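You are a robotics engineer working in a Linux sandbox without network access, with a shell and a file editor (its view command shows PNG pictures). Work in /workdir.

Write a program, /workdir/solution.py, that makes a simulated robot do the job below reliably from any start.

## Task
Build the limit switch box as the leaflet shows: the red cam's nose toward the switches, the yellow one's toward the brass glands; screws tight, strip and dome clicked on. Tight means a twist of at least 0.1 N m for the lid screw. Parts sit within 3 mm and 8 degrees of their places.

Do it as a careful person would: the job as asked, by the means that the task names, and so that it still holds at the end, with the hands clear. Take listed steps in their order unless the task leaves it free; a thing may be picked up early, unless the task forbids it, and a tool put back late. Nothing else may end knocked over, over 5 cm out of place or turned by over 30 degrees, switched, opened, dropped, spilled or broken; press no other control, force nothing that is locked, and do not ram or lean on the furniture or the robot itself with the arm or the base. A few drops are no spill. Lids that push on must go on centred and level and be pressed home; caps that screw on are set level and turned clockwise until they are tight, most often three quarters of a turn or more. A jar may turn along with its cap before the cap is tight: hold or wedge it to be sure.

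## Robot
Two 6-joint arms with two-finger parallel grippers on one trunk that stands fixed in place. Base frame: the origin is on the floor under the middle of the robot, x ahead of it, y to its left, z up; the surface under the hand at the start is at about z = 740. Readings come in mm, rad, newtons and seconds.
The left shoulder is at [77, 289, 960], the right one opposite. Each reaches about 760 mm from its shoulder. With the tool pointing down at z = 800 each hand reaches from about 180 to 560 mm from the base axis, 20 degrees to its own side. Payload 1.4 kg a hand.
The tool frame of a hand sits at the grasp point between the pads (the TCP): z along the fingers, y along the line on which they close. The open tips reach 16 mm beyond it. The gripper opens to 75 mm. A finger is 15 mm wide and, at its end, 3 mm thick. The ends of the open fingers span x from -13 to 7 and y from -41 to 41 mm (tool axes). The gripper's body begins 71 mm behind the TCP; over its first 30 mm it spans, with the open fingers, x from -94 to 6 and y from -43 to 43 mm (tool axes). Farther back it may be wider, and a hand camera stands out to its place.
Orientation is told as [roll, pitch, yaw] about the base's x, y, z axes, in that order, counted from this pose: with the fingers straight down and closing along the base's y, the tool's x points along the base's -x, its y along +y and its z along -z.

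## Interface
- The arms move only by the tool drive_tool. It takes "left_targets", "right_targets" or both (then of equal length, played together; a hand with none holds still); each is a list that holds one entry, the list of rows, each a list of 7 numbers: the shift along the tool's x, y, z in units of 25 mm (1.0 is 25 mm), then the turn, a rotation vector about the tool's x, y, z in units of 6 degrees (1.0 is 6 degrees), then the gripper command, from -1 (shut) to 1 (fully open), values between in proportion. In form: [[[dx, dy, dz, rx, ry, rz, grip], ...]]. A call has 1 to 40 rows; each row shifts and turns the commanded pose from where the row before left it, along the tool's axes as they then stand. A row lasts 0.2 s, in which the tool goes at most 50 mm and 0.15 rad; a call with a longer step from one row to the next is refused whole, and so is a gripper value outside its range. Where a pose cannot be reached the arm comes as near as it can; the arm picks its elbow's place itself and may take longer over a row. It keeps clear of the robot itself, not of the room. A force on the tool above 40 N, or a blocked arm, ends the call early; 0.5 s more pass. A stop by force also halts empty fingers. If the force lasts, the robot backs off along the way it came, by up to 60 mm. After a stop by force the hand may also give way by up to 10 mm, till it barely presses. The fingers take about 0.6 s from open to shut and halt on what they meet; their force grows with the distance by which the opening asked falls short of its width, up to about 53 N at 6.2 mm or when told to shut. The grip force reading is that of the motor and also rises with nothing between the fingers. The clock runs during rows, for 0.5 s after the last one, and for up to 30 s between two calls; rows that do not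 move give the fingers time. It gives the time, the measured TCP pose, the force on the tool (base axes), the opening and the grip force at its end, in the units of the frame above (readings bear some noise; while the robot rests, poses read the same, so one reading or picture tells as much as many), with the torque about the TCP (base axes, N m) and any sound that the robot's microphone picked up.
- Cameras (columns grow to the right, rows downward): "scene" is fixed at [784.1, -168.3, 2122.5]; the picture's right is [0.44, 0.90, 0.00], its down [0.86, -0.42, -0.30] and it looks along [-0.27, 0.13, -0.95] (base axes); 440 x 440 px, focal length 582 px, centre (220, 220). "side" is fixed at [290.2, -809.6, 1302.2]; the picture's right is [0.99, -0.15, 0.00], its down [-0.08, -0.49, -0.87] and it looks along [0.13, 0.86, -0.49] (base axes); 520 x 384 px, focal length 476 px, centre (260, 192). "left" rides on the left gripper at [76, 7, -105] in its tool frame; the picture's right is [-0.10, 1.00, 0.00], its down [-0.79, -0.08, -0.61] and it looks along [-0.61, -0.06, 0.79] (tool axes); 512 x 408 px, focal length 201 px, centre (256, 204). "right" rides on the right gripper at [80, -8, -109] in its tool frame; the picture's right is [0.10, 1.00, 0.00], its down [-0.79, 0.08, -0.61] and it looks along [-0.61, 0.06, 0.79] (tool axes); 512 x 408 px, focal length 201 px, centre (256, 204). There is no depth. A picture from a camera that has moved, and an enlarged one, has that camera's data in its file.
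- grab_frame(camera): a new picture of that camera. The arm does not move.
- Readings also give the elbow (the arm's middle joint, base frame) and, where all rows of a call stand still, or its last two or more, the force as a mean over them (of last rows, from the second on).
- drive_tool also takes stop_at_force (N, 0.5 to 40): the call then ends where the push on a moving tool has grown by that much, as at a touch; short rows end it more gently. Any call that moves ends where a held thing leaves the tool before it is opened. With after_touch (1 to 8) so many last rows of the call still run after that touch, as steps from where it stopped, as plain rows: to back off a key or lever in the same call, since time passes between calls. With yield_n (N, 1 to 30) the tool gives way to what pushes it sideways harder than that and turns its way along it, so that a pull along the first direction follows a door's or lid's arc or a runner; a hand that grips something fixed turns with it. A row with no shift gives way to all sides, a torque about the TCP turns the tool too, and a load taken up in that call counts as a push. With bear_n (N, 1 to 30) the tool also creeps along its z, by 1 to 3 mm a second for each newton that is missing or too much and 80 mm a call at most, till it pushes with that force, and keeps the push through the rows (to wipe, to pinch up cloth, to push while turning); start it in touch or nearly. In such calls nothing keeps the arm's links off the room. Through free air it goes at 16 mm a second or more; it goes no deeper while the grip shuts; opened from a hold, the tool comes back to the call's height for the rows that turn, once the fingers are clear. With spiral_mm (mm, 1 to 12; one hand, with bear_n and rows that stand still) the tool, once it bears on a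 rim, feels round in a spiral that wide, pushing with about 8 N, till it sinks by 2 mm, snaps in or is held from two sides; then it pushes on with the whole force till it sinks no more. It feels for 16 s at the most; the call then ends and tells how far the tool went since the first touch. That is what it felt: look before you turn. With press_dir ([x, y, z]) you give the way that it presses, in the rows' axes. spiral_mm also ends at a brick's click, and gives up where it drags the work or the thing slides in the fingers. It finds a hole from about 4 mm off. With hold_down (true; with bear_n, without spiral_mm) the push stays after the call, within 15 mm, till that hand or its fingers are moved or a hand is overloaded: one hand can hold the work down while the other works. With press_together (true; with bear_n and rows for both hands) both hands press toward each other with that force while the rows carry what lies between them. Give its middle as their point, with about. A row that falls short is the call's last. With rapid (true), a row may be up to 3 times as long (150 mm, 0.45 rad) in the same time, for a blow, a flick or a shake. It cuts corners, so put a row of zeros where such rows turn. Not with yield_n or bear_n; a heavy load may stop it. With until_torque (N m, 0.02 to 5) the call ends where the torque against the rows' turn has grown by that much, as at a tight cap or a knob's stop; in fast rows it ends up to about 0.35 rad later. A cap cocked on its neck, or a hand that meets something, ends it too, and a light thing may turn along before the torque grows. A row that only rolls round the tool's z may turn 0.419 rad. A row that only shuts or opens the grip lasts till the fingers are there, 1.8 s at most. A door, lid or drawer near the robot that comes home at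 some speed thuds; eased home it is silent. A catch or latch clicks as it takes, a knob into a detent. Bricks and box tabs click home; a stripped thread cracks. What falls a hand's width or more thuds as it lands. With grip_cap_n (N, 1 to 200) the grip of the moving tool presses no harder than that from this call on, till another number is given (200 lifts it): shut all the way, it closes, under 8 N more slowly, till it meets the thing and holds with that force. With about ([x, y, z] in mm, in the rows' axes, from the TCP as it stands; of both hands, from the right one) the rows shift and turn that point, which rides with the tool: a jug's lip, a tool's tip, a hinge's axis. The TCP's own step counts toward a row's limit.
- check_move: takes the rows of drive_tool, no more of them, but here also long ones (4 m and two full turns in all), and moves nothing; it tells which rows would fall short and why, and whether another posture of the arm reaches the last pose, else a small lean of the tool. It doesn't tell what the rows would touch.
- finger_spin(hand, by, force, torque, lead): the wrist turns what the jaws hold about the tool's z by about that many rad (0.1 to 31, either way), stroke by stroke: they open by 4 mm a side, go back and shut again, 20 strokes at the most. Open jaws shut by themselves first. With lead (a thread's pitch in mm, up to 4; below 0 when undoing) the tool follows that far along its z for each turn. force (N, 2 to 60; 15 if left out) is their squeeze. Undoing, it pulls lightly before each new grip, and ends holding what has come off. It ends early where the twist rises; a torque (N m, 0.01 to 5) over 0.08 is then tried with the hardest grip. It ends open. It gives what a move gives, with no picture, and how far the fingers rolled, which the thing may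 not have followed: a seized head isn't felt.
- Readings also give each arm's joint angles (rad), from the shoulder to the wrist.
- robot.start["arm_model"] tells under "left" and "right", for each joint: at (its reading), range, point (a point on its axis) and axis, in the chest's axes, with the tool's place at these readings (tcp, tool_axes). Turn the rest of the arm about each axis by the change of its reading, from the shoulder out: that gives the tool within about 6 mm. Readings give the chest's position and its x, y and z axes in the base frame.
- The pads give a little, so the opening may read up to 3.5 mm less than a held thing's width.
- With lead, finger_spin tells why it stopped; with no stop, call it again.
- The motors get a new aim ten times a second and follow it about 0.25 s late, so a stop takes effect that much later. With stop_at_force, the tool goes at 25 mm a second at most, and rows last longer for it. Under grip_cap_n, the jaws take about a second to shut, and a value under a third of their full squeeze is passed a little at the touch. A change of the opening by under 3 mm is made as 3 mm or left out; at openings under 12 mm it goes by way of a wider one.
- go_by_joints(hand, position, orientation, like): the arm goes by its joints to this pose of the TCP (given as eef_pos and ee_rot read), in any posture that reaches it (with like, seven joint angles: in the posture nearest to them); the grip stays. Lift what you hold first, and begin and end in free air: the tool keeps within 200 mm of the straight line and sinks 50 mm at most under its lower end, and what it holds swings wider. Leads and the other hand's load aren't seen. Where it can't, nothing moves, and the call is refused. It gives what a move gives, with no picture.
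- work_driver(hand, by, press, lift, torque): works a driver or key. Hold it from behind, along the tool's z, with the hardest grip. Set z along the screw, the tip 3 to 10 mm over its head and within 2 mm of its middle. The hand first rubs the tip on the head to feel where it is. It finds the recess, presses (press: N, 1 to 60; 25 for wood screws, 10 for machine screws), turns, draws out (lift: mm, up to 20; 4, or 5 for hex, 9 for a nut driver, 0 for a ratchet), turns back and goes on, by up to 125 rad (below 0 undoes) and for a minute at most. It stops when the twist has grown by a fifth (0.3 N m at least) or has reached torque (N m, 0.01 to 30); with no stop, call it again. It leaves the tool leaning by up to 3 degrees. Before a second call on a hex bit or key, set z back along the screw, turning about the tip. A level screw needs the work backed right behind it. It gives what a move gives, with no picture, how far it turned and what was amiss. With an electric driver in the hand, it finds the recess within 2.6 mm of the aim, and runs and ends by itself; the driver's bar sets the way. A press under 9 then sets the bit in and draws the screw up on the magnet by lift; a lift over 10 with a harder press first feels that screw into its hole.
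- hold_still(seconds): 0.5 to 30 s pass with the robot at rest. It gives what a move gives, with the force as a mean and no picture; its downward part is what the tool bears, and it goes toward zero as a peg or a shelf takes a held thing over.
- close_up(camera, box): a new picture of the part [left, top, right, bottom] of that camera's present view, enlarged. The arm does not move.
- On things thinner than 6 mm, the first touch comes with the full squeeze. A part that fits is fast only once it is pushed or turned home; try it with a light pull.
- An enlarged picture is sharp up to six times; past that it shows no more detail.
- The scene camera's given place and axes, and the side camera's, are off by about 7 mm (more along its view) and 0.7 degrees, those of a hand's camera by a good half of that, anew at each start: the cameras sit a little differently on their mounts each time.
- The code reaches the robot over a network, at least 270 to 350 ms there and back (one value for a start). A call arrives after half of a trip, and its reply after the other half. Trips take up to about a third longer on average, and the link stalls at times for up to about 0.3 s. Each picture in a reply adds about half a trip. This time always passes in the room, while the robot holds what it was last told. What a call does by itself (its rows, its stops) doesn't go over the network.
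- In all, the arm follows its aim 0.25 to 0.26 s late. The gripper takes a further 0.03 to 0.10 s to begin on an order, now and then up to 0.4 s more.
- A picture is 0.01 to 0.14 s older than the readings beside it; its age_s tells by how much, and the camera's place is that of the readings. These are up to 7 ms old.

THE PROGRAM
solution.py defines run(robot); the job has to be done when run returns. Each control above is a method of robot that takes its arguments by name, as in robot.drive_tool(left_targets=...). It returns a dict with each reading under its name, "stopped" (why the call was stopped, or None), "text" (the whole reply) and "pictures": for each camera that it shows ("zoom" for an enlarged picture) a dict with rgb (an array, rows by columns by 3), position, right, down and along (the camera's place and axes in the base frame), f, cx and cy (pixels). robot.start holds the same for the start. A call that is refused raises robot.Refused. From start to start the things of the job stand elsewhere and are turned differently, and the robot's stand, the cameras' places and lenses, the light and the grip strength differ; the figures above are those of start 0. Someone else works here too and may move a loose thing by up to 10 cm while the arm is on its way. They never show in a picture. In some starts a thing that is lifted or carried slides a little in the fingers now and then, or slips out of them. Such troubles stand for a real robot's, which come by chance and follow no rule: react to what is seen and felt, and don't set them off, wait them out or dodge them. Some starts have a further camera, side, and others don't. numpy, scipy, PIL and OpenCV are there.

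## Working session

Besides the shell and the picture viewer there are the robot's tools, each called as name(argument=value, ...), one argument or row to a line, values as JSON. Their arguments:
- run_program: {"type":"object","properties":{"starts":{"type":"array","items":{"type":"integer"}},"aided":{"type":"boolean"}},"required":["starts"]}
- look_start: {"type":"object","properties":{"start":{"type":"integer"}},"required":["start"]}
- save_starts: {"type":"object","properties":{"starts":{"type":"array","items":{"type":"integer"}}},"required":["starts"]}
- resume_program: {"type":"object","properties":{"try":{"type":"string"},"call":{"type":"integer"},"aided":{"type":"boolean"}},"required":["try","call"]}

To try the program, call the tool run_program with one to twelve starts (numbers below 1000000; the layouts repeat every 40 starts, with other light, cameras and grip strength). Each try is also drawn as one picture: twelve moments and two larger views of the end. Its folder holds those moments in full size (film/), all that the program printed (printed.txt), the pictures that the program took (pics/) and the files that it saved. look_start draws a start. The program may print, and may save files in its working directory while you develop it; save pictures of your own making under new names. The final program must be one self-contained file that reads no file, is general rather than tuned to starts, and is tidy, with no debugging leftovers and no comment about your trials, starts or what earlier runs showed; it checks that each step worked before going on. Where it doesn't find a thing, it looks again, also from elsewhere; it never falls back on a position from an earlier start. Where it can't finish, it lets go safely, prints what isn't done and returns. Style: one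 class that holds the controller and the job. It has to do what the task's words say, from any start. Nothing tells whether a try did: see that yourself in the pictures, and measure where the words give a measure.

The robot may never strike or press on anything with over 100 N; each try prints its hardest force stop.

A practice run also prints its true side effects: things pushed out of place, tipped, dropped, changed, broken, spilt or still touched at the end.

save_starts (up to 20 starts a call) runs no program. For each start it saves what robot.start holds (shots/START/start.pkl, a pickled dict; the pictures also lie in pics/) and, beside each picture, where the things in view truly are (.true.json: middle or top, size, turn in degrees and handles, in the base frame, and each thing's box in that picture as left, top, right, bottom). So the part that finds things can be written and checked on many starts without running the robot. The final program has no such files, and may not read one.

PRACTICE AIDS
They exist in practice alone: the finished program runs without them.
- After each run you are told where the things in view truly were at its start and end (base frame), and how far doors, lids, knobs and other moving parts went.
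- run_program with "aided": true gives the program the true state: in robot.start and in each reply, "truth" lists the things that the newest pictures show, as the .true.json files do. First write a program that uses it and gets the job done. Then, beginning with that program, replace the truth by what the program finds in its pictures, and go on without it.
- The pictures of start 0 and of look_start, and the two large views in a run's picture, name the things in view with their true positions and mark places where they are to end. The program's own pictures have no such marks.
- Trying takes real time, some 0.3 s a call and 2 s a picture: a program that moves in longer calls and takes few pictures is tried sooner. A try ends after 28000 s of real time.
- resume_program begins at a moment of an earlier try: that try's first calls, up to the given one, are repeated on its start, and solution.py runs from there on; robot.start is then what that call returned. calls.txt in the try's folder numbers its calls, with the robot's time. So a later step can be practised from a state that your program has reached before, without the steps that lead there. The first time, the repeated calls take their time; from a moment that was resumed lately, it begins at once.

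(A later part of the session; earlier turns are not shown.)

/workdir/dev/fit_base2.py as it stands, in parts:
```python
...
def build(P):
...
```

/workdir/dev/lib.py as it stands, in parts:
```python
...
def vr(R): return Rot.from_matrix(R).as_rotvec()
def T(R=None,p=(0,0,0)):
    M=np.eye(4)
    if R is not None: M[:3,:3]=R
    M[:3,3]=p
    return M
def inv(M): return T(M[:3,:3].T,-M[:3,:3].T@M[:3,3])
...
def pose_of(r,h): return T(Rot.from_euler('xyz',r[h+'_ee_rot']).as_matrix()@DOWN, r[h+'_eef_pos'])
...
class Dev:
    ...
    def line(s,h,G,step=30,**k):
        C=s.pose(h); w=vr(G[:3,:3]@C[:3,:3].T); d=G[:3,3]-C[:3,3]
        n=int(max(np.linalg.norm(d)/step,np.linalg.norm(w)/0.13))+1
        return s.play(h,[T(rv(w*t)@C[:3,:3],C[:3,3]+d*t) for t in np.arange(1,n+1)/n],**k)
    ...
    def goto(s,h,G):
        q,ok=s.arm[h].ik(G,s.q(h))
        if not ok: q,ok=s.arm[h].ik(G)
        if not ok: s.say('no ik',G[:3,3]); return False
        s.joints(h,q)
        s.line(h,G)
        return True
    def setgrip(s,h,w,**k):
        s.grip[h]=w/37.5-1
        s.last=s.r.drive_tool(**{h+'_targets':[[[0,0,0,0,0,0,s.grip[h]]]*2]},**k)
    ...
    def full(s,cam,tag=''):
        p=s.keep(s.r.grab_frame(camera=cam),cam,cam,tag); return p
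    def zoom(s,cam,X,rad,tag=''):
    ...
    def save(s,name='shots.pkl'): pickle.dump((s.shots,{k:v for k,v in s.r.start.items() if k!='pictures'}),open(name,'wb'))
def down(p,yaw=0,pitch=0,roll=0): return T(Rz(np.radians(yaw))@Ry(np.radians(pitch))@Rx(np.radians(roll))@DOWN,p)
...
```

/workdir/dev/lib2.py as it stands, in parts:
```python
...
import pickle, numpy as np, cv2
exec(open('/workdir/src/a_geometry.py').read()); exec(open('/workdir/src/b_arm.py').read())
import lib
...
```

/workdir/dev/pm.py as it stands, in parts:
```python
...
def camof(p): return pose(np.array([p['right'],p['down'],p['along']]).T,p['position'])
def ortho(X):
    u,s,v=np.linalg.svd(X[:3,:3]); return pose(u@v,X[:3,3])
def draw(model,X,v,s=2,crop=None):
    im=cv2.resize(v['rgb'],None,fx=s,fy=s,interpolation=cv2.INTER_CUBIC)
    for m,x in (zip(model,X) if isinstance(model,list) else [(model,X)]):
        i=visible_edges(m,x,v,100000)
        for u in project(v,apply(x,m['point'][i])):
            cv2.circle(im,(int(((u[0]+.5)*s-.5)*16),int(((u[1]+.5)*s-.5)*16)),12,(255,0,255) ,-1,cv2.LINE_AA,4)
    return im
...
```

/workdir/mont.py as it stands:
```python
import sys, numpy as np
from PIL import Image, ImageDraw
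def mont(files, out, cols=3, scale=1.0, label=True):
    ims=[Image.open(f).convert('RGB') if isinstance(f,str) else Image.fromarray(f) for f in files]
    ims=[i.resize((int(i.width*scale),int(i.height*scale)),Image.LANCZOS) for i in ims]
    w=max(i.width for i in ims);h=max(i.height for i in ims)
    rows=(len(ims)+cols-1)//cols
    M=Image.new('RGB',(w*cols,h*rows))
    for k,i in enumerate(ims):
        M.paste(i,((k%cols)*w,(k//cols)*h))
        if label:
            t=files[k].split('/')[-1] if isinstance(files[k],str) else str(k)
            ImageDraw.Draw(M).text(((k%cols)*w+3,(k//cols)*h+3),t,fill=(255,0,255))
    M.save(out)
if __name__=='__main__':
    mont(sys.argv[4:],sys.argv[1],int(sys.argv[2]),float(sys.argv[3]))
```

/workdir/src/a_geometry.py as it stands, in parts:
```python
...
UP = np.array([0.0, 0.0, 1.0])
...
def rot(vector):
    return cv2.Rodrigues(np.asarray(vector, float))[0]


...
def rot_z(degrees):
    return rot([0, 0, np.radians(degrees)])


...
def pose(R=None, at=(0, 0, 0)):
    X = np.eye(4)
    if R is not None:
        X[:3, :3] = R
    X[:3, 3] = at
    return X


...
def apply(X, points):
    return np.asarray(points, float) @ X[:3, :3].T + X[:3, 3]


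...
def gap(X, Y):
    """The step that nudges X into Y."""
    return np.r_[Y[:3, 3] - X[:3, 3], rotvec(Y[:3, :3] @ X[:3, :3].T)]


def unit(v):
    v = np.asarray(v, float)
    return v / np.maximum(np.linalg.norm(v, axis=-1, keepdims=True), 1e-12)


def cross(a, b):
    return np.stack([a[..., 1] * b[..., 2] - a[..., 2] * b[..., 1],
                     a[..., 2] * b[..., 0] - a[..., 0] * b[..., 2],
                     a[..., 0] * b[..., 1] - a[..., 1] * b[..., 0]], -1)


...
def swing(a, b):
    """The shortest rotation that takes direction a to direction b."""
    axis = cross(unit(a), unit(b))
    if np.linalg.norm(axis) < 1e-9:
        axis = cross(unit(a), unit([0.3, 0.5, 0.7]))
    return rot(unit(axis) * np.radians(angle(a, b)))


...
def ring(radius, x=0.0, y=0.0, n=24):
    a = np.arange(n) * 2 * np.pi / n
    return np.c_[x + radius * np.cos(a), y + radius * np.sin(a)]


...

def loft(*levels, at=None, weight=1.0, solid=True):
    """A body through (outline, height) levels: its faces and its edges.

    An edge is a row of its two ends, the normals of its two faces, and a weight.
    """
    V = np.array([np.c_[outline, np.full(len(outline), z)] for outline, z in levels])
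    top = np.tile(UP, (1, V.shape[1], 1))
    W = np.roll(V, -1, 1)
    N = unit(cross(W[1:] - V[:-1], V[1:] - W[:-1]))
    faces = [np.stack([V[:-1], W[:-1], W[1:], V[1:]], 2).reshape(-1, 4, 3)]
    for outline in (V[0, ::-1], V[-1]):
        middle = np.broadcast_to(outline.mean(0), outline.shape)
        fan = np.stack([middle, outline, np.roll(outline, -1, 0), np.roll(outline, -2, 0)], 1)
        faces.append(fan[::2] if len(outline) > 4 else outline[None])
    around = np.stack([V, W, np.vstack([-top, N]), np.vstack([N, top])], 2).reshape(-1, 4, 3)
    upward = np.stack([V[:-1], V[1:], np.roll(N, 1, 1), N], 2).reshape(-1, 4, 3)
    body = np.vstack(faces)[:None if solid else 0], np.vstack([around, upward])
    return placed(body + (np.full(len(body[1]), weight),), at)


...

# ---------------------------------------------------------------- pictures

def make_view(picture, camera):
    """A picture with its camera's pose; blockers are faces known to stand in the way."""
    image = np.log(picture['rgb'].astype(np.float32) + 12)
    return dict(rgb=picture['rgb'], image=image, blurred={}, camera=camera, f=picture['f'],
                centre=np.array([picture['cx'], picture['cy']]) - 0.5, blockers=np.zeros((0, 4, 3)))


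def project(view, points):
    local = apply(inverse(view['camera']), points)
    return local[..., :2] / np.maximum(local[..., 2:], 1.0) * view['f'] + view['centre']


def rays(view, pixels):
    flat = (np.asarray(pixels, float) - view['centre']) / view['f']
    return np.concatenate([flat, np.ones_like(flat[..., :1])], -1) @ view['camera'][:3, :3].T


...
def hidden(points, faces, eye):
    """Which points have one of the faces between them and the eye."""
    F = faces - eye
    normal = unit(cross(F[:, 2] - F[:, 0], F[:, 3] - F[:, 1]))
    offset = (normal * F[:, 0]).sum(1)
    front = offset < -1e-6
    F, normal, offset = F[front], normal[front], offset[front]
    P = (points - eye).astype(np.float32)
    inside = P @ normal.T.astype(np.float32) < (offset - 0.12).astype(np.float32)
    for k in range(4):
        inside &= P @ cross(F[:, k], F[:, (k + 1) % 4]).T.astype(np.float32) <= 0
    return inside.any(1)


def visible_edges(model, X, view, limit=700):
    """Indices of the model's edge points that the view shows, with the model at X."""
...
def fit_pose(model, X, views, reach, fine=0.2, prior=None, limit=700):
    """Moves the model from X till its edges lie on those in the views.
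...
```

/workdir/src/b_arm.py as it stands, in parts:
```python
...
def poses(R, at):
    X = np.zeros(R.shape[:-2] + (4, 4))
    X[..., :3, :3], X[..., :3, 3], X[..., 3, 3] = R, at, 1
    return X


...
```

View /tmp/a.png

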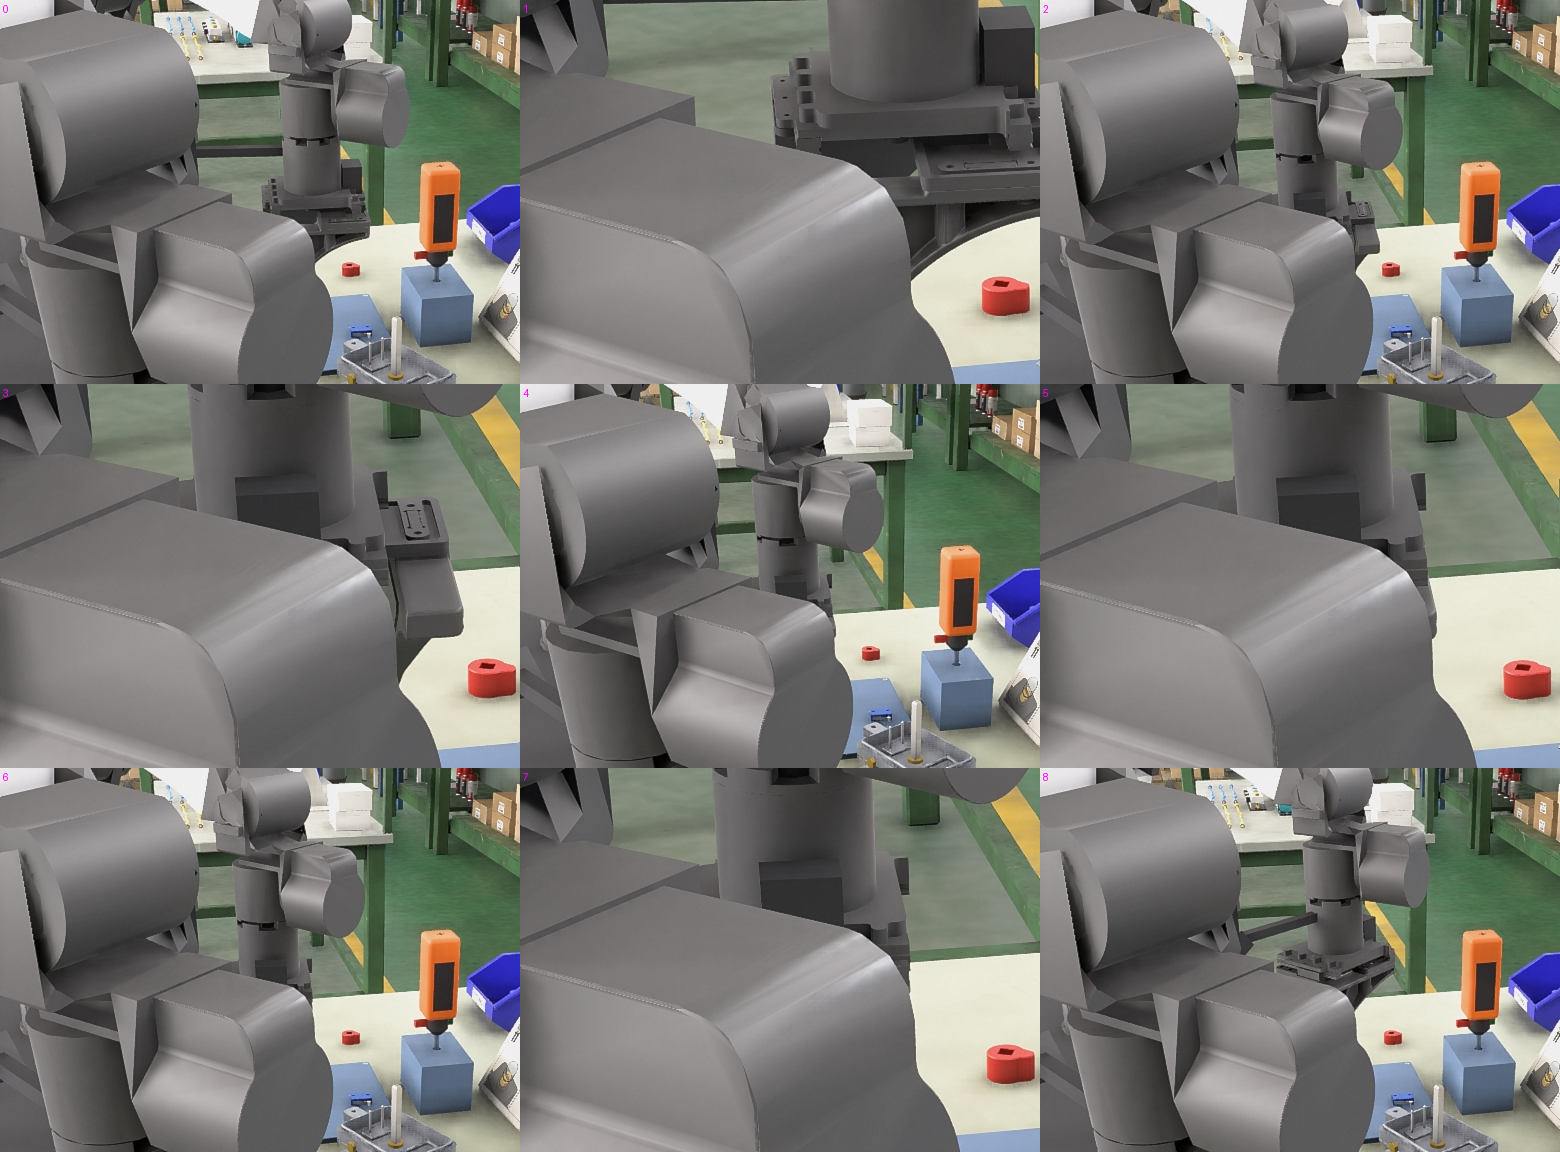

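```bash
cd /workdir
cat > solution.py <<'EOF'
import sys; sys.path.insert(0,'/workdir/dev')
from lib2 import *
def run(robot):
    d=Dev(robot); rng=np.random.default_rng(1)
    th={}
    for t in robot.start['truth']: th.setdefault(t['name'],[]).append(t)
    cmd={h:d.pose(h) for h in d.arm}
    orig=robot.drive_tool
    class R:
        start=robot.start; grab_frame=robot.grab_frame; close_up=robot.close_up
        @staticmethod
        def drive_tool(**k):
            for h in cmd:
                for r in k.get(h+'_targets',[[]])[0]: cmd[h]=cmd[h]@pose(rot(np.radians(r[3:6])*6),np.array(r[:3])*25)
            return orig(**k)
    d.r=R
    d.goto('left',down([220,420,980],60))
    for k,(yaw,w) in enumerate([(0,75),(90,75),(90,28),(90,0),(45,30)]):
        d.goto('right',down([330,-200,900],yaw)); d.setgrip('right',w)
        X=d.pose('right')[:3,3]
        d.zoom('side',X+[0,0,100],190,'hand'); d.zoom('side',X+[0,0,35],75,'hand')
    d.setgrip('right',75)
    t=th['switch box base'][0]; B=np.array(t['centre'],float); h='right'
    d.goto(h,down([B[0]+40,B[1],900],20)); d.setgrip(h,75)
    def rec(tag):
        p=d.zoom(h,B,70,tag); p['cmd']=cmd[h].copy()
    def step(*vs):
        rows=[[*(cmd[h][:3,:3].T@v/25),0,0,0,1] for v in vs]
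        d.last=d.r.drive_tool(right_targets=[rows])
    rec('first')
    for ax in np.eye(3):
        for s in [1]*7+[-1]*10: step(ax*s*.6); rec('lin')
    for k in range(25):
        step(rng.normal(size=3)*1.2); rec('rand')
        if k%8==0: d.last=robot.hold_still(seconds=2); rec('still')
    for k in range(16):
        v=unit(rng.normal(size=3)); step(v*12,-v*12); rec('ret')
    d.save()
EOF
```

```text
(no output)
```

run_program(
  starts=[0,29],
  aided=true,
)

```text
start 0: the program ran to its end; ended at 183 s after 222 calls; force stops 0; side effects: none; picture: runs/010_start0/film.png
truly, at the start (base frame, mm): switch box base middle [465.0, 75.0, 796.0], turned -60.0 degrees; micro switch middle [381.0, 270.0, 756.0], turned -91.0 degrees; micro switch middle [452.0, 239.0, 753.0], turned -91.0 degrees; switch spacer middle [305.0, 108.0, 743.0], turned -127.0 degrees; red cam middle [470.0, 456.0, 748.0], turned -20.0 degrees; yellow cam middle [269.0, 285.0, 748.0], turned 118.0 degrees; switch box lid middle [611.0, -318.0, 774.0], turned -12.0 degrees; beacon drum middle [311.0, -150.0, 752.0], turned 87.0 degrees; terminal strip middle [274.0, 26.0, 748.0], turned 62.0 degrees; lid screw middle [660.0, -191.0, 744.0], turned 12.0 degrees; lid screw middle [426.0, -67.0, 744.0], turned 70.0 degrees; clear dome middle [442.0, -130.0, 760.0], turned 103.0 degrees; electric cross screwdriver middle [556.0, 261.0, 899.0], turned -87.0 degrees; way bar (green end pushed in: it drives in; red: o middle [551.0, 261.0, 848.0], slid to 5.0 (shut -5.0, open 5.0); leaflet middle [746.0, 78.0, 873.0], turned -82.0 degrees
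truly, at the end (base frame, mm): switch box base middle [465.0, 75.0, 796.0], turned -60.0 degrees; micro switch middle [381.0, 270.0, 756.0], turned -91.0 degrees; micro switch middle [452.0, 239.0, 753.0], turned -91.0 degrees; switch spacer middle [305.0, 108.0, 743.0], turned -127.0 degrees; red cam middle [470.0, 456.0, 748.0], turned -20.0 degrees; yellow cam middle [269.0, 285.0, 748.0], turned 118.0 degrees; switch box lid middle [611.0, -318.0, 774.0], turned -12.0 degrees; beacon drum middle [311.0, -150.0, 752.0], turned 87.0 degrees; terminal strip middle [274.0, 26.0, 748.0], turned 62.0 degrees; lid screw middle [660.0, -191.0, 744.0], turned 12.0 degrees; lid screw middle [426.0, -67.0, 744.0], turned 70.0 degrees; clear dome middle [442.0, -130.0, 760.0], turned 103.0 degrees; electric cross screwdriver middle [556.0, 261.0, 899.0], turned -87.0 degrees; way bar (green end pushed in: it drives in; red: o middle [551.0, 261.0, 848.0], slid to 5.0 (shut -5.0, open 5.0)
truly, parts that move: way bar (green end pushed in: it drives in; red: o slides from -5 (shut) to 5 (open) mm: 5 at the start, 5 to 5 on the way, 5 at the end; electric cross screwdriver shaft turns from 0 (shut) to 360 (open) degrees: 0 at the start, 0 to 0 on the way, 0 at the end

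start 29: the program ran to its end; ended at 189 s after 222 calls; force stops 0; side effects: none; picture: runs/010_start29/film.png
truly, at the start (base frame, mm): switch box base middle [465.0, 111.0, 796.0], turned -4.0 degrees; micro switch middle [405.0, 357.0, 753.0], turned -88.0 degrees; micro switch middle [389.0, 280.0, 758.0], turned -99.0 degrees; switch spacer middle [289.0, 239.0, 743.0], turned -3.0 degrees; red cam middle [494.0, 350.0, 756.0], turned -20.0 degrees; yellow cam middle [599.0, 159.0, 748.0], turned -30.0 degrees; switch box lid middle [632.0, -266.0, 774.0], turned -10.0 degrees; beacon drum middle [311.0, 5.0, 752.0], turned 163.0 degrees; terminal strip middle [288.0, 134.0, 748.0], turned -84.0 degrees; lid screw middle [362.0, -32.0, 744.0], turned 140.0 degrees; lid screw middle [406.0, 9.0, 744.0], turned -170.0 degrees; clear dome middle [320.0, -367.0, 755.0], turned -82.0 degrees; electric cross screwdriver middle [571.0, 324.0, 899.0], turned -88.0 degrees; way bar (green end pushed in: it drives in; red: o middle [567.0, 324.0, 848.0], slid to 5.0 (shut -5.0, open 5.0); electric cross screwdriver shaft middle [572.0, 324.0, 795.0], turned to 0.0 degrees (shut 0.0, open 360.0)
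truly, at the end (base frame, mm): switch box base middle [465.0, 111.0, 796.0], turned -4.0 degrees; micro switch middle [405.0, 357.0, 753.0], turned -88.0 degrees; micro switch middle [389.0, 280.0, 758.0], turned -99.0 degrees; switch spacer middle [289.0, 239.0, 743.0], turned -3.0 degrees; red cam middle [494.0, 350.0, 756.0], turned -20.0 degrees; yellow cam middle [599.0, 159.0, 748.0], turned -30.0 degrees; switch box lid middle [632.0, -266.0, 774.0], turned -10.0 degrees; beacon drum middle [311.0, 5.0, 752.0], turned 163.0 degrees; terminal strip middle [288.0, 134.0, 748.0], turned -84.0 degrees; lid screw middle [362.0, -32.0, 744.0], turned 140.0 degrees; lid screw middle [406.0, 9.0, 744.0], turned -170.0 degrees; clear dome middle [320.0, -367.0, 755.0], turned -82.0 degrees; electric cross screwdriver middle [571.0, 324.0, 899.0], turned -88.0 degrees; way bar (green end pushed in: it drives in; red: o middle [567.0, 324.0, 848.0], slid to 5.0 (shut -5.0, open 5.0); electric cross screwdriver shaft middle [572.0, 324.0, 795.0], turned to 0.0 degrees (shut 0.0, open 360.0)
truly, parts that move: way bar (green end pushed in: it drives in; red: o slides from -5 (shut) to 5 (open) mm: 5 at the start, 5 to 5 on the way, 5 at the end; electric cross screwdriver shaft turns from 0 (shut) to 360 (open) degrees: 0 at the start, 0 to 0 on the way, 0 at the end
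```

```bash
cd /workdir; python3 -c "
import pickle
from mont import mont
S,st=pickle.load(open('runs/010_start0/shots.pkl','rb'))
H=[p['rgb'] for p in S if p['tag']=='hand']
mont([H[i] for i in (0,1,2,3,5,7)],'/tmp/a.png',3,1)
"
```

```text
(no output)
```

View /tmp/a.png

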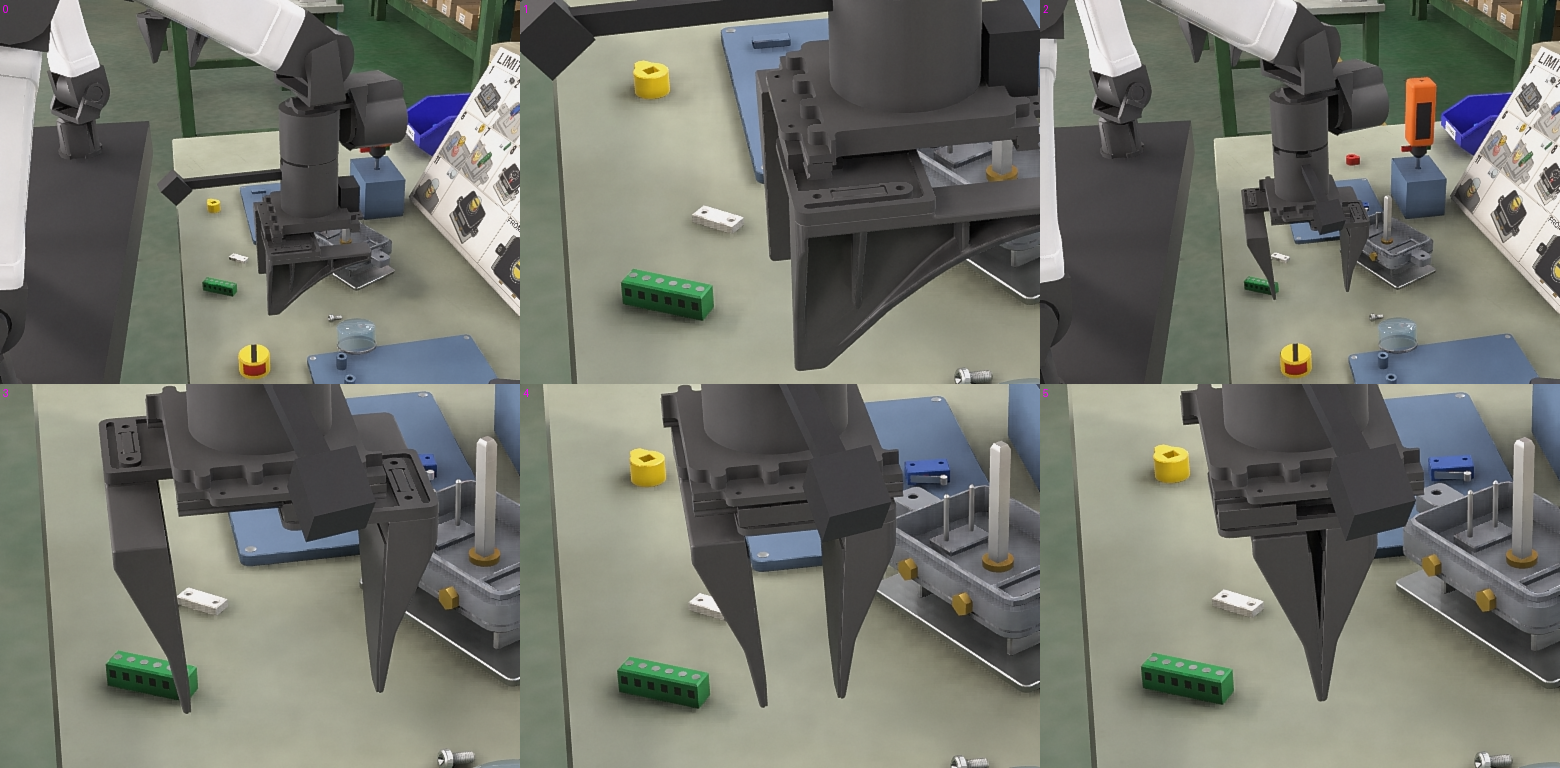

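```bash
cd /workdir; cat > /tmp/r.py <<'EOF'
import sys; sys.path[:0]=['/workdir/dev']
from pm import *
import lib
S,st=pickle.load(open('/workdir/runs/010_start0/shots.pkl','rb'))
H=[p for p in S if p['tag']=='hand']
def rectified(p,fn,ur,vr,s,step=10):
    v=make_view(p,ortho(camof(p))); G=lib.pose_of(p['read'],'right')
    U,V=np.meshgrid(np.arange(ur[0],ur[1],1/s),np.arange(vr[0],vr[1],1/s))
    m=project(v,apply(G,np.stack(fn(U,V),-1))).astype(np.float32)
    im=cv2.remap((255*(p['rgb']/255.)**.6).astype(np.uint8),m,None,cv2.INTER_CUBIC); o=im.copy()
    for g in range(int(np.ceil(ur[0]/step))*step,ur[1],step):
        c=int((g-ur[0])*s); cv2.line(o,(c,0),(c,9999),(0,255,255),1)
        if g%(2*step)==0:
            for z in(im,o): cv2.putText(z,str(g),(c+1,10),0,.35,(255,0,0))
    for g in range(int(np.ceil(vr[0]/step))*step,vr[1],step):
        r=int((g-vr[0])*s); cv2.line(o,(0,r),(9999,r),(0,255,255),1)
        for z in(im,o): cv2.putText(z,str(g),(0,r-1),0,.35,(255,0,0))
    return cv2.addWeighted(im,.75,o,.25,0)
a=rectified(H[1],lambda u,v:(u,-39+0*u,v),(-110,30),(-100,40),5)
b=rectified(H[3],lambda u,v:(6+0*u,u,v),(-80,70),(-100,40),5)
c=rectified(H[0],lambda u,v:(u,0*u,v),(-170,120),(-300,40),2.1,20)
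d=rectified(H[2],lambda u,v:(-44+0*u,u,v),(-170,120),(-300,40),2.1,20)
mont([a,b,c,d],'/tmp/a.png',2,1)
EOF
python3 /tmp/r.py
```

```text
(no output)
```

View /tmp/a.png

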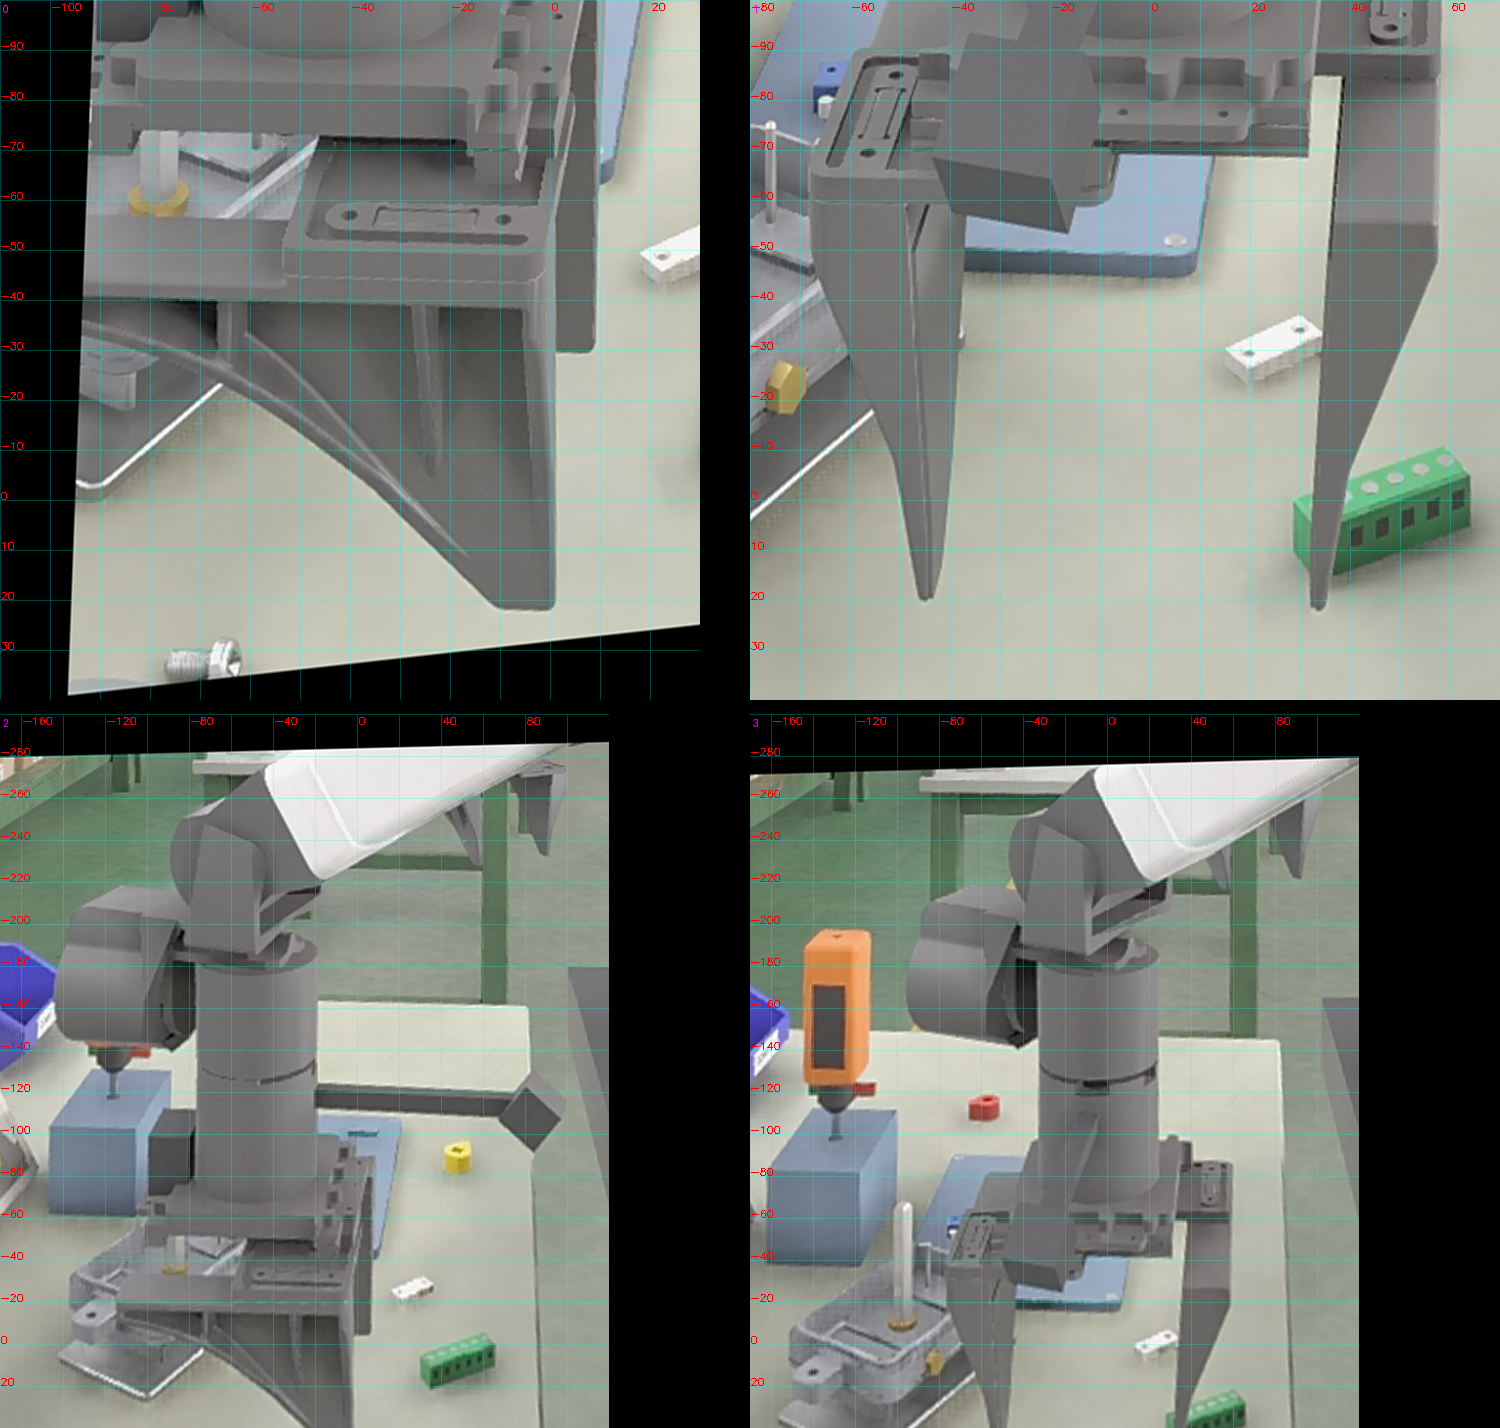

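```bash
cd /workdir
python3 - <<'EOF'
import re
s=open('/workdir/src/a_geometry.py').read()
i=s.index('def loft('); j=s.index('# ---------------------------------------------------------------- pictures')
s=s[:i]+'''def loft(*levels, colour=None, at=None, weight=1.0):
    """A body through (outline, height) levels.

    It has four-cornered faces, and edges: rows of the two ends and the normals of the two faces.
    """
    V = np.array([np.c_[outline, np.full(len(outline), z)] for outline, z in levels])
    top = np.tile(UP, (1, V.shape[1], 1))
    W = np.roll(V, -1, 1)
    N = unit(cross(W[1:] - V[:-1], V[1:] - W[:-1]))
    faces = [np.stack([V[:-1], W[:-1], W[1:], V[1:]], 2).reshape(-1, 4, 3), fan(V[0, ::-1]), fan(V[-1])]
    around = np.stack([V, W, np.vstack([-top, N]), np.vstack([N, top])], 2).reshape(-1, 4, 3)
    upward = np.stack([V[:-1], V[1:], np.roll(N, 1, 1), N], 2).reshape(-1, 4, 3)
    return placed(dict(faces=np.vstack(faces), edges=np.vstack([around, upward]), colour=colour, weight=weight), at)


def fan(outline):
    if len(outline) == 4:
        return outline[None]
    middle = np.broadcast_to(outline.mean(0), outline.shape)
    return np.stack([middle, outline, np.roll(outline, -1, 0), np.roll(outline, -2, 0)], 1)[::2]


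def prism(outline, low, high, **options):
    return loft((outline, low), (outline, high), **options)


def turned(*profile, x=0.0, y=0.0, n=32, **options):
    """A body of revolution through (radius, height) pairs."""
    return loft(*[(ring(radius, x, y, n), z) for radius, z in profile], **options)


def mark(outline, z, colour=None, at=None, weight=1.0):
    """A patch on a face that looks along z: a hole's mouth, a stripe, a label."""
    V = np.c_[outline, np.full(len(outline), z)]
    normal = np.broadcast_to(UP, V.shape)
    edges = np.stack([V, np.roll(V, -1, 0), normal, 0 * normal], 1)
    faces = fan(V + 0.14 * UP) if colour else np.zeros((0, 4, 3))
    return placed(dict(faces=faces, edges=edges, colour=colour, weight=weight), at)


def placed(body, at):
    if at is None:
        return body
    edges = body['edges'] @ at[:3, :3].T
    edges[:, :2] += at[:3, 3]
    return dict(body, faces=apply(at, body['faces']), edges=edges)


def face_normals(faces):
    """Normals as long as twice the faces' areas."""
    return cross(faces[:, 2] - faces[:, 0], faces[:, 3] - faces[:, 1])


def spread(sizes, count):
    """Spreads count samples evenly over pieces of these sizes: each one's piece and place in it."""
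    ends = np.cumsum(sizes)
    along = (np.arange(count) + 0.5) * ends[-1] / count
    index = np.searchsorted(ends, along)
    return index, np.clip(1 - (ends[index] - along) / sizes[index], 0.02, 0.98)[:, None]


def shape(bodies, spacing, layout=None):
    """Joins bodies and spreads points along their edges and over their coloured faces."""
    faces, edges = (np.vstack([body[key] for body in bodies]) for key in ('faces', 'edges'))
    weights = np.concatenate([np.full(len(body['edges']), body['weight']) for body in bodies])
    length = np.linalg.norm(edges[:, 1] - edges[:, 0], axis=1) * (weights > 0)
    index, t = layout = layout or spread(length, int(length.sum() / spacing))
    a, b, n1, n2 = edges[index].transpose(1, 0, 2)
    spots, facing, colours = np.zeros((0, 3)), np.zeros((0, 3)), []
    for body in (body for body in bodies if body['colour']):
        normals = face_normals(body['faces'])
        area = np.linalg.norm(normals, axis=1) / 2
        face, u = spread(area, int(1.5 * np.sqrt(area.sum()) / spacing) + 1)
        u, v = 0.1 + 0.8 * u, 0.1 + 0.8 * (np.arange(len(u))[:, None] * 0.618 % 1)
        p, q, r, s = body['faces'][face].transpose(1, 0, 2)
        spots = np.vstack([spots, (1 - v) * ((1 - u) * p + u * q) + v * ((1 - u) * s + u * r)])
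        facing, colours = np.vstack([facing, unit(normals[face])]), colours + [body['colour']] * len(face)
    return dict(faces=faces, point=a + t * (b - a), tangent=unit(b - a), n1=n1, n2=n2, layout=layout,
                sharp=(n1 * n2).sum(1) < 0.8, weight=weights[index],
                spot=spots, facing=facing, colour=np.array(colours))


'''+s[j:]
s=s.replace("normal = unit(cross(F[:, 2] - F[:, 0], F[:, 3] - F[:, 1]))","normal = unit(face_normals(F))")
open('/workdir/src/a_geometry.py','w').write(s)
EOF
cat > src/c_search.py <<'EOF'


# ---------------------------------------------------------------- searching a picture for a shape

def looking_at(view, point, radius, scale):
    """The view as a camera aimed at the point would give it, with scale pixels to the mm there."""
    eye, axes = view['camera'][:3, 3], view['camera'][:3, :3]
    R = swing(axes[:, 2], point - eye) @ axes
    f, half = scale * np.linalg.norm(point - eye), int(radius * scale)
    lens = lambda focal, c: np.array([[focal, 0, c[0]], [0, focal, c[1]], [0, 0, 1]])
    warp = lens(view['f'], view['centre']) @ axes.T @ R @ np.linalg.inv(lens(f, (half, half)))
    size, flags = (2 * half + 1,) * 2, cv2.INTER_LINEAR | cv2.WARP_INVERSE_MAP
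    rgb = cv2.GaussianBlur(view['rgb'], (0, 0), max(0.35 * view['f'] / f, 0.3))
    rgb = cv2.warpPerspective(rgb, warp, size, flags=flags, borderMode=cv2.BORDER_REPLICATE)
    aimed = make_view(dict(rgb=rgb, f=f, cx=half + 0.5, cy=half + 0.5), pose(R, eye))
    shown = cv2.warpPerspective(np.ones(view['rgb'].shape[:2], np.float32), warp, size, flags=flags)
    return dict(aimed, blockers=view['blockers'], shown=shown)


def edge_maps(view):
    """For eight directions, how clearly an edge with that normal runs near each pixel."""
    grey = view['image'].mean(2, keepdims=True)
    layers = np.dstack([grey, 1.2 * (view['image'] - grey)])
    gx, gy = (cv2.Sobel(layers, cv2.CV_32F, *order) / 4 for order in ((1, 0), (0, 1)))
    xx, xy, yy = (gx * gx).sum(2), (gx * gy).sum(2), (gy * gy).sum(2)
    maps = []
    for a in np.arange(8) * np.pi / 8:
        across = float(np.cos(a) ** 2) * xx + float(np.sin(2 * a)) * xy + float(np.sin(a) ** 2) * yy
        clear = np.maximum(across - 6 * (xx + yy - across), 0)
        near = cv2.blur(cv2.dilate(clear / (clear + 0.12 ** 2), np.ones((3, 3))), (3, 3)) * view['shown']
        maps.append(near - 0.6 * cv2.blur(near, (17, 17)))
    return maps


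def search(model, guesses, view, reach, keep=5):
    """Slides the model at each guessed pose over the picture, up to reach mm; gives the best poses."""
    middle = model['point'].mean(0)
    radius = np.linalg.norm(model['point'] - middle, axis=1).max()
    scale = 34 / radius
    centre = np.mean([apply(X, middle) for X in guesses], 0)
    aimed = looking_at(view, centre, reach + 1.7 * radius, scale)
    span, eye = int(reach * scale), view['camera'][:3, 3]
    windows = np.lib.stride_tricks.sliding_window_view(np.array(edge_maps(aimed)), (2 * span + 1,) * 2, (1, 2))
    found = []
    for X in guesses:
        index = visible_edges(model, X, aimed, 110)
        if len(index) < 10:
            continue
        points = apply(X, model['point'][index])
        pixels = project(aimed, points)
        along = project(aimed, points + 0.1 * model['tangent'][index] @ X[:3, :3].T) - pixels
        layer = np.round(np.arctan2(along[:, 0], -along[:, 1]) * 8 / np.pi).astype(int) % 8
        u, v = np.clip(np.round(pixels).astype(int) - span, 0, windows.shape[1] - 1).T
        weight = model['weight'][index].astype(np.float32)
        score = np.tensordot(weight / weight.sum(), windows[layer, v, u], 1)
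        shift = np.array(np.unravel_index(score.argmax(), score.shape))[::-1] - span
        here = apply(X, middle)
        there = eye + unit(rays(aimed, project(aimed, here) + shift)) * np.linalg.norm(here - eye)
        found.append((score.max(), pose(at=eye) @ pose(swing(here - eye, there - eye)) @ pose(at=-eye) @ X))
    best = []
    for _, X in sorted(found, key=lambda pair: -pair[0]):
        if all(np.abs(gap(X, Y) / ([0.15 * radius] * 3 + [0.25] * 3)).max() > 1 for Y in best):
            best.append(X)
            if len(best) == keep:
                break
    return best
EOF
cat > dev/pm0.py <<'EOF'
import sys,pickle,glob,time; sys.path[:0]=['/workdir/dev','/workdir']
for f in sorted(glob.glob('/workdir/src/[a-e]_*.py')): exec(compile(open(f).read(),f,'exec'))
from mont import mont
np.set_printoptions(precision=2,suppress=True,linewidth=190)
EOF
sed -i "s/^import sys; sys.path.*/from pm0 import */; /^from a_geometry/d" dev/pm.py
cat > dev/kin5.py <<'EOF'
from fit_base2 import *
import lib
M=shape(build(pickle.load(open('/workdir/dev/base_P4.pkl','rb'))),1.5)
def basepose(t): 
    R=rot_z(t['yaw']); return pose(R,np.array([*t['centre'][:2],740])+R@[0,2.5,0])
D=[x for x in pickle.load(open('/workdir/dev/kin.pkl','rb')) if x['run'].startswith('006')]
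for run in ('008_start29','008_start5','008_start22','010_start0','010_start29','007_start10','007_start30'):
    S,st=pickle.load(open(f'/workdir/runs/{run}/shots.pkl','rb'))
    X=basepose([t for t in st['truth'] if t['name']=='switch box base'][0]); sc=[]; t0=time.time(); last=None
    for n,p in enumerate(S):
        if p['tag'] not in('base','pins','first','lin','rand','still','ret') or p['cam'] not in('left','right'): continue
        v=make_view(p,ortho(camof(p)))
        if p['tag'] in('lin','rand','still','ret'): G=[last]
        else: G=search(M,[X@pose(rot_z(a)) for a in range(-18,19,9)],v,50,3)
        Y,s,H=max((fit_pose(M,g,[v],8,.8,limit=200) for g in G),key=lambda r:r[1])
        fit=fit_pose(M,Y,[v],1.2,.2); last=fit[0]; sc.append(fit[1])
        D.append(dict(run=run,cam=p['cam'],read=p['read'],C=v['camera'],X=fit[0],st=st,n=n,fit=fit,tag=p['tag'],cmd=p.get('cmd')))
    print(run,np.array(sc)[:30],round(time.time()-t0))
pickle.dump(D,open('/workdir/dev/kin5.pkl','wb'))
EOF
export OMP_NUM_THREADS=1 OPENBLAS_NUM_THREADS=1; cd dev; python3 kin5.py
```

```text
008_start29 [0.72 0.67 0.76 0.73 0.68 0.75 0.7  0.74 0.7  0.73 0.75 0.72 0.63 0.65 0.64 0.68 0.65 0.65 0.67 0.65 0.7  0.7  0.68 0.65] 2
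008_start5 [0.59 0.59 0.62 0.24 0.63 0.36 0.56 0.73 0.66 0.66 0.65 0.51 0.67 0.66 0.72 0.67 0.46 0.7  0.62 0.28 0.67] 1
008_start22 [0.75 0.7  0.72 0.72 0.75 0.68 0.71 0.7  0.71 0.74 0.27 0.67 0.69 0.65 0.67 0.65 0.65 0.64 0.66 0.64 0.72 0.7  0.43] 2
010_start0 [0.44 0.43 0.42 0.43 0.43 0.43 0.43 0.43 0.43 0.42 0.43 0.42 0.42 0.42 0.41 0.43 0.42 0.42 0.42 0.41 0.42 0.42 0.42 0.43 0.43 0.43 0.43 0.43 0.43 0.43] 4
010_start29 [0.23 0.25 0.26 0.21 0.26 0.2  0.27 0.26 0.25 0.26 0.24 0.24 0.22 0.22 0.21 0.19 0.19 0.2  0.21 0.2  0.21 0.19 0.22 0.2  0.21 0.21 0.21 0.21 0.19 0.22] 3
007_start10 [0.64 0.68 0.66 0.65] 0
007_start30 [0.7  0.6  0.71 0.72 0.67 0.65] 0
```

```bash
cd /workdir/dev; export OMP_NUM_THREADS=1 OPENBLAS_NUM_THREADS=1; cat > /tmp/r.py <<'EOF'
import sys; sys.path[:0]=['/workdir/dev']
from fit_base2 import *
M=shape(build(pickle.load(open('/workdir/dev/base_P4.pkl','rb'))),1.5)
D=pickle.load(open('/workdir/dev/kin5.pkl','rb')); ims=[]
for x in [x for x in D if x.get('tag')=='first']+[x for x in D if x['run'].startswith('008') and x['fit'][1]<.45]:
    p=pickle.load(open(f"/workdir/runs/{x['run']}/shots.pkl",'rb'))[0][x['n']]
    ims.append(draw(M,x['X'],make_view(p,x['C']),1))
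mont(ims[:6],'/tmp/a.png',3,1)
EOF
python3 /tmp/r.py
```

```text
(no output)
```

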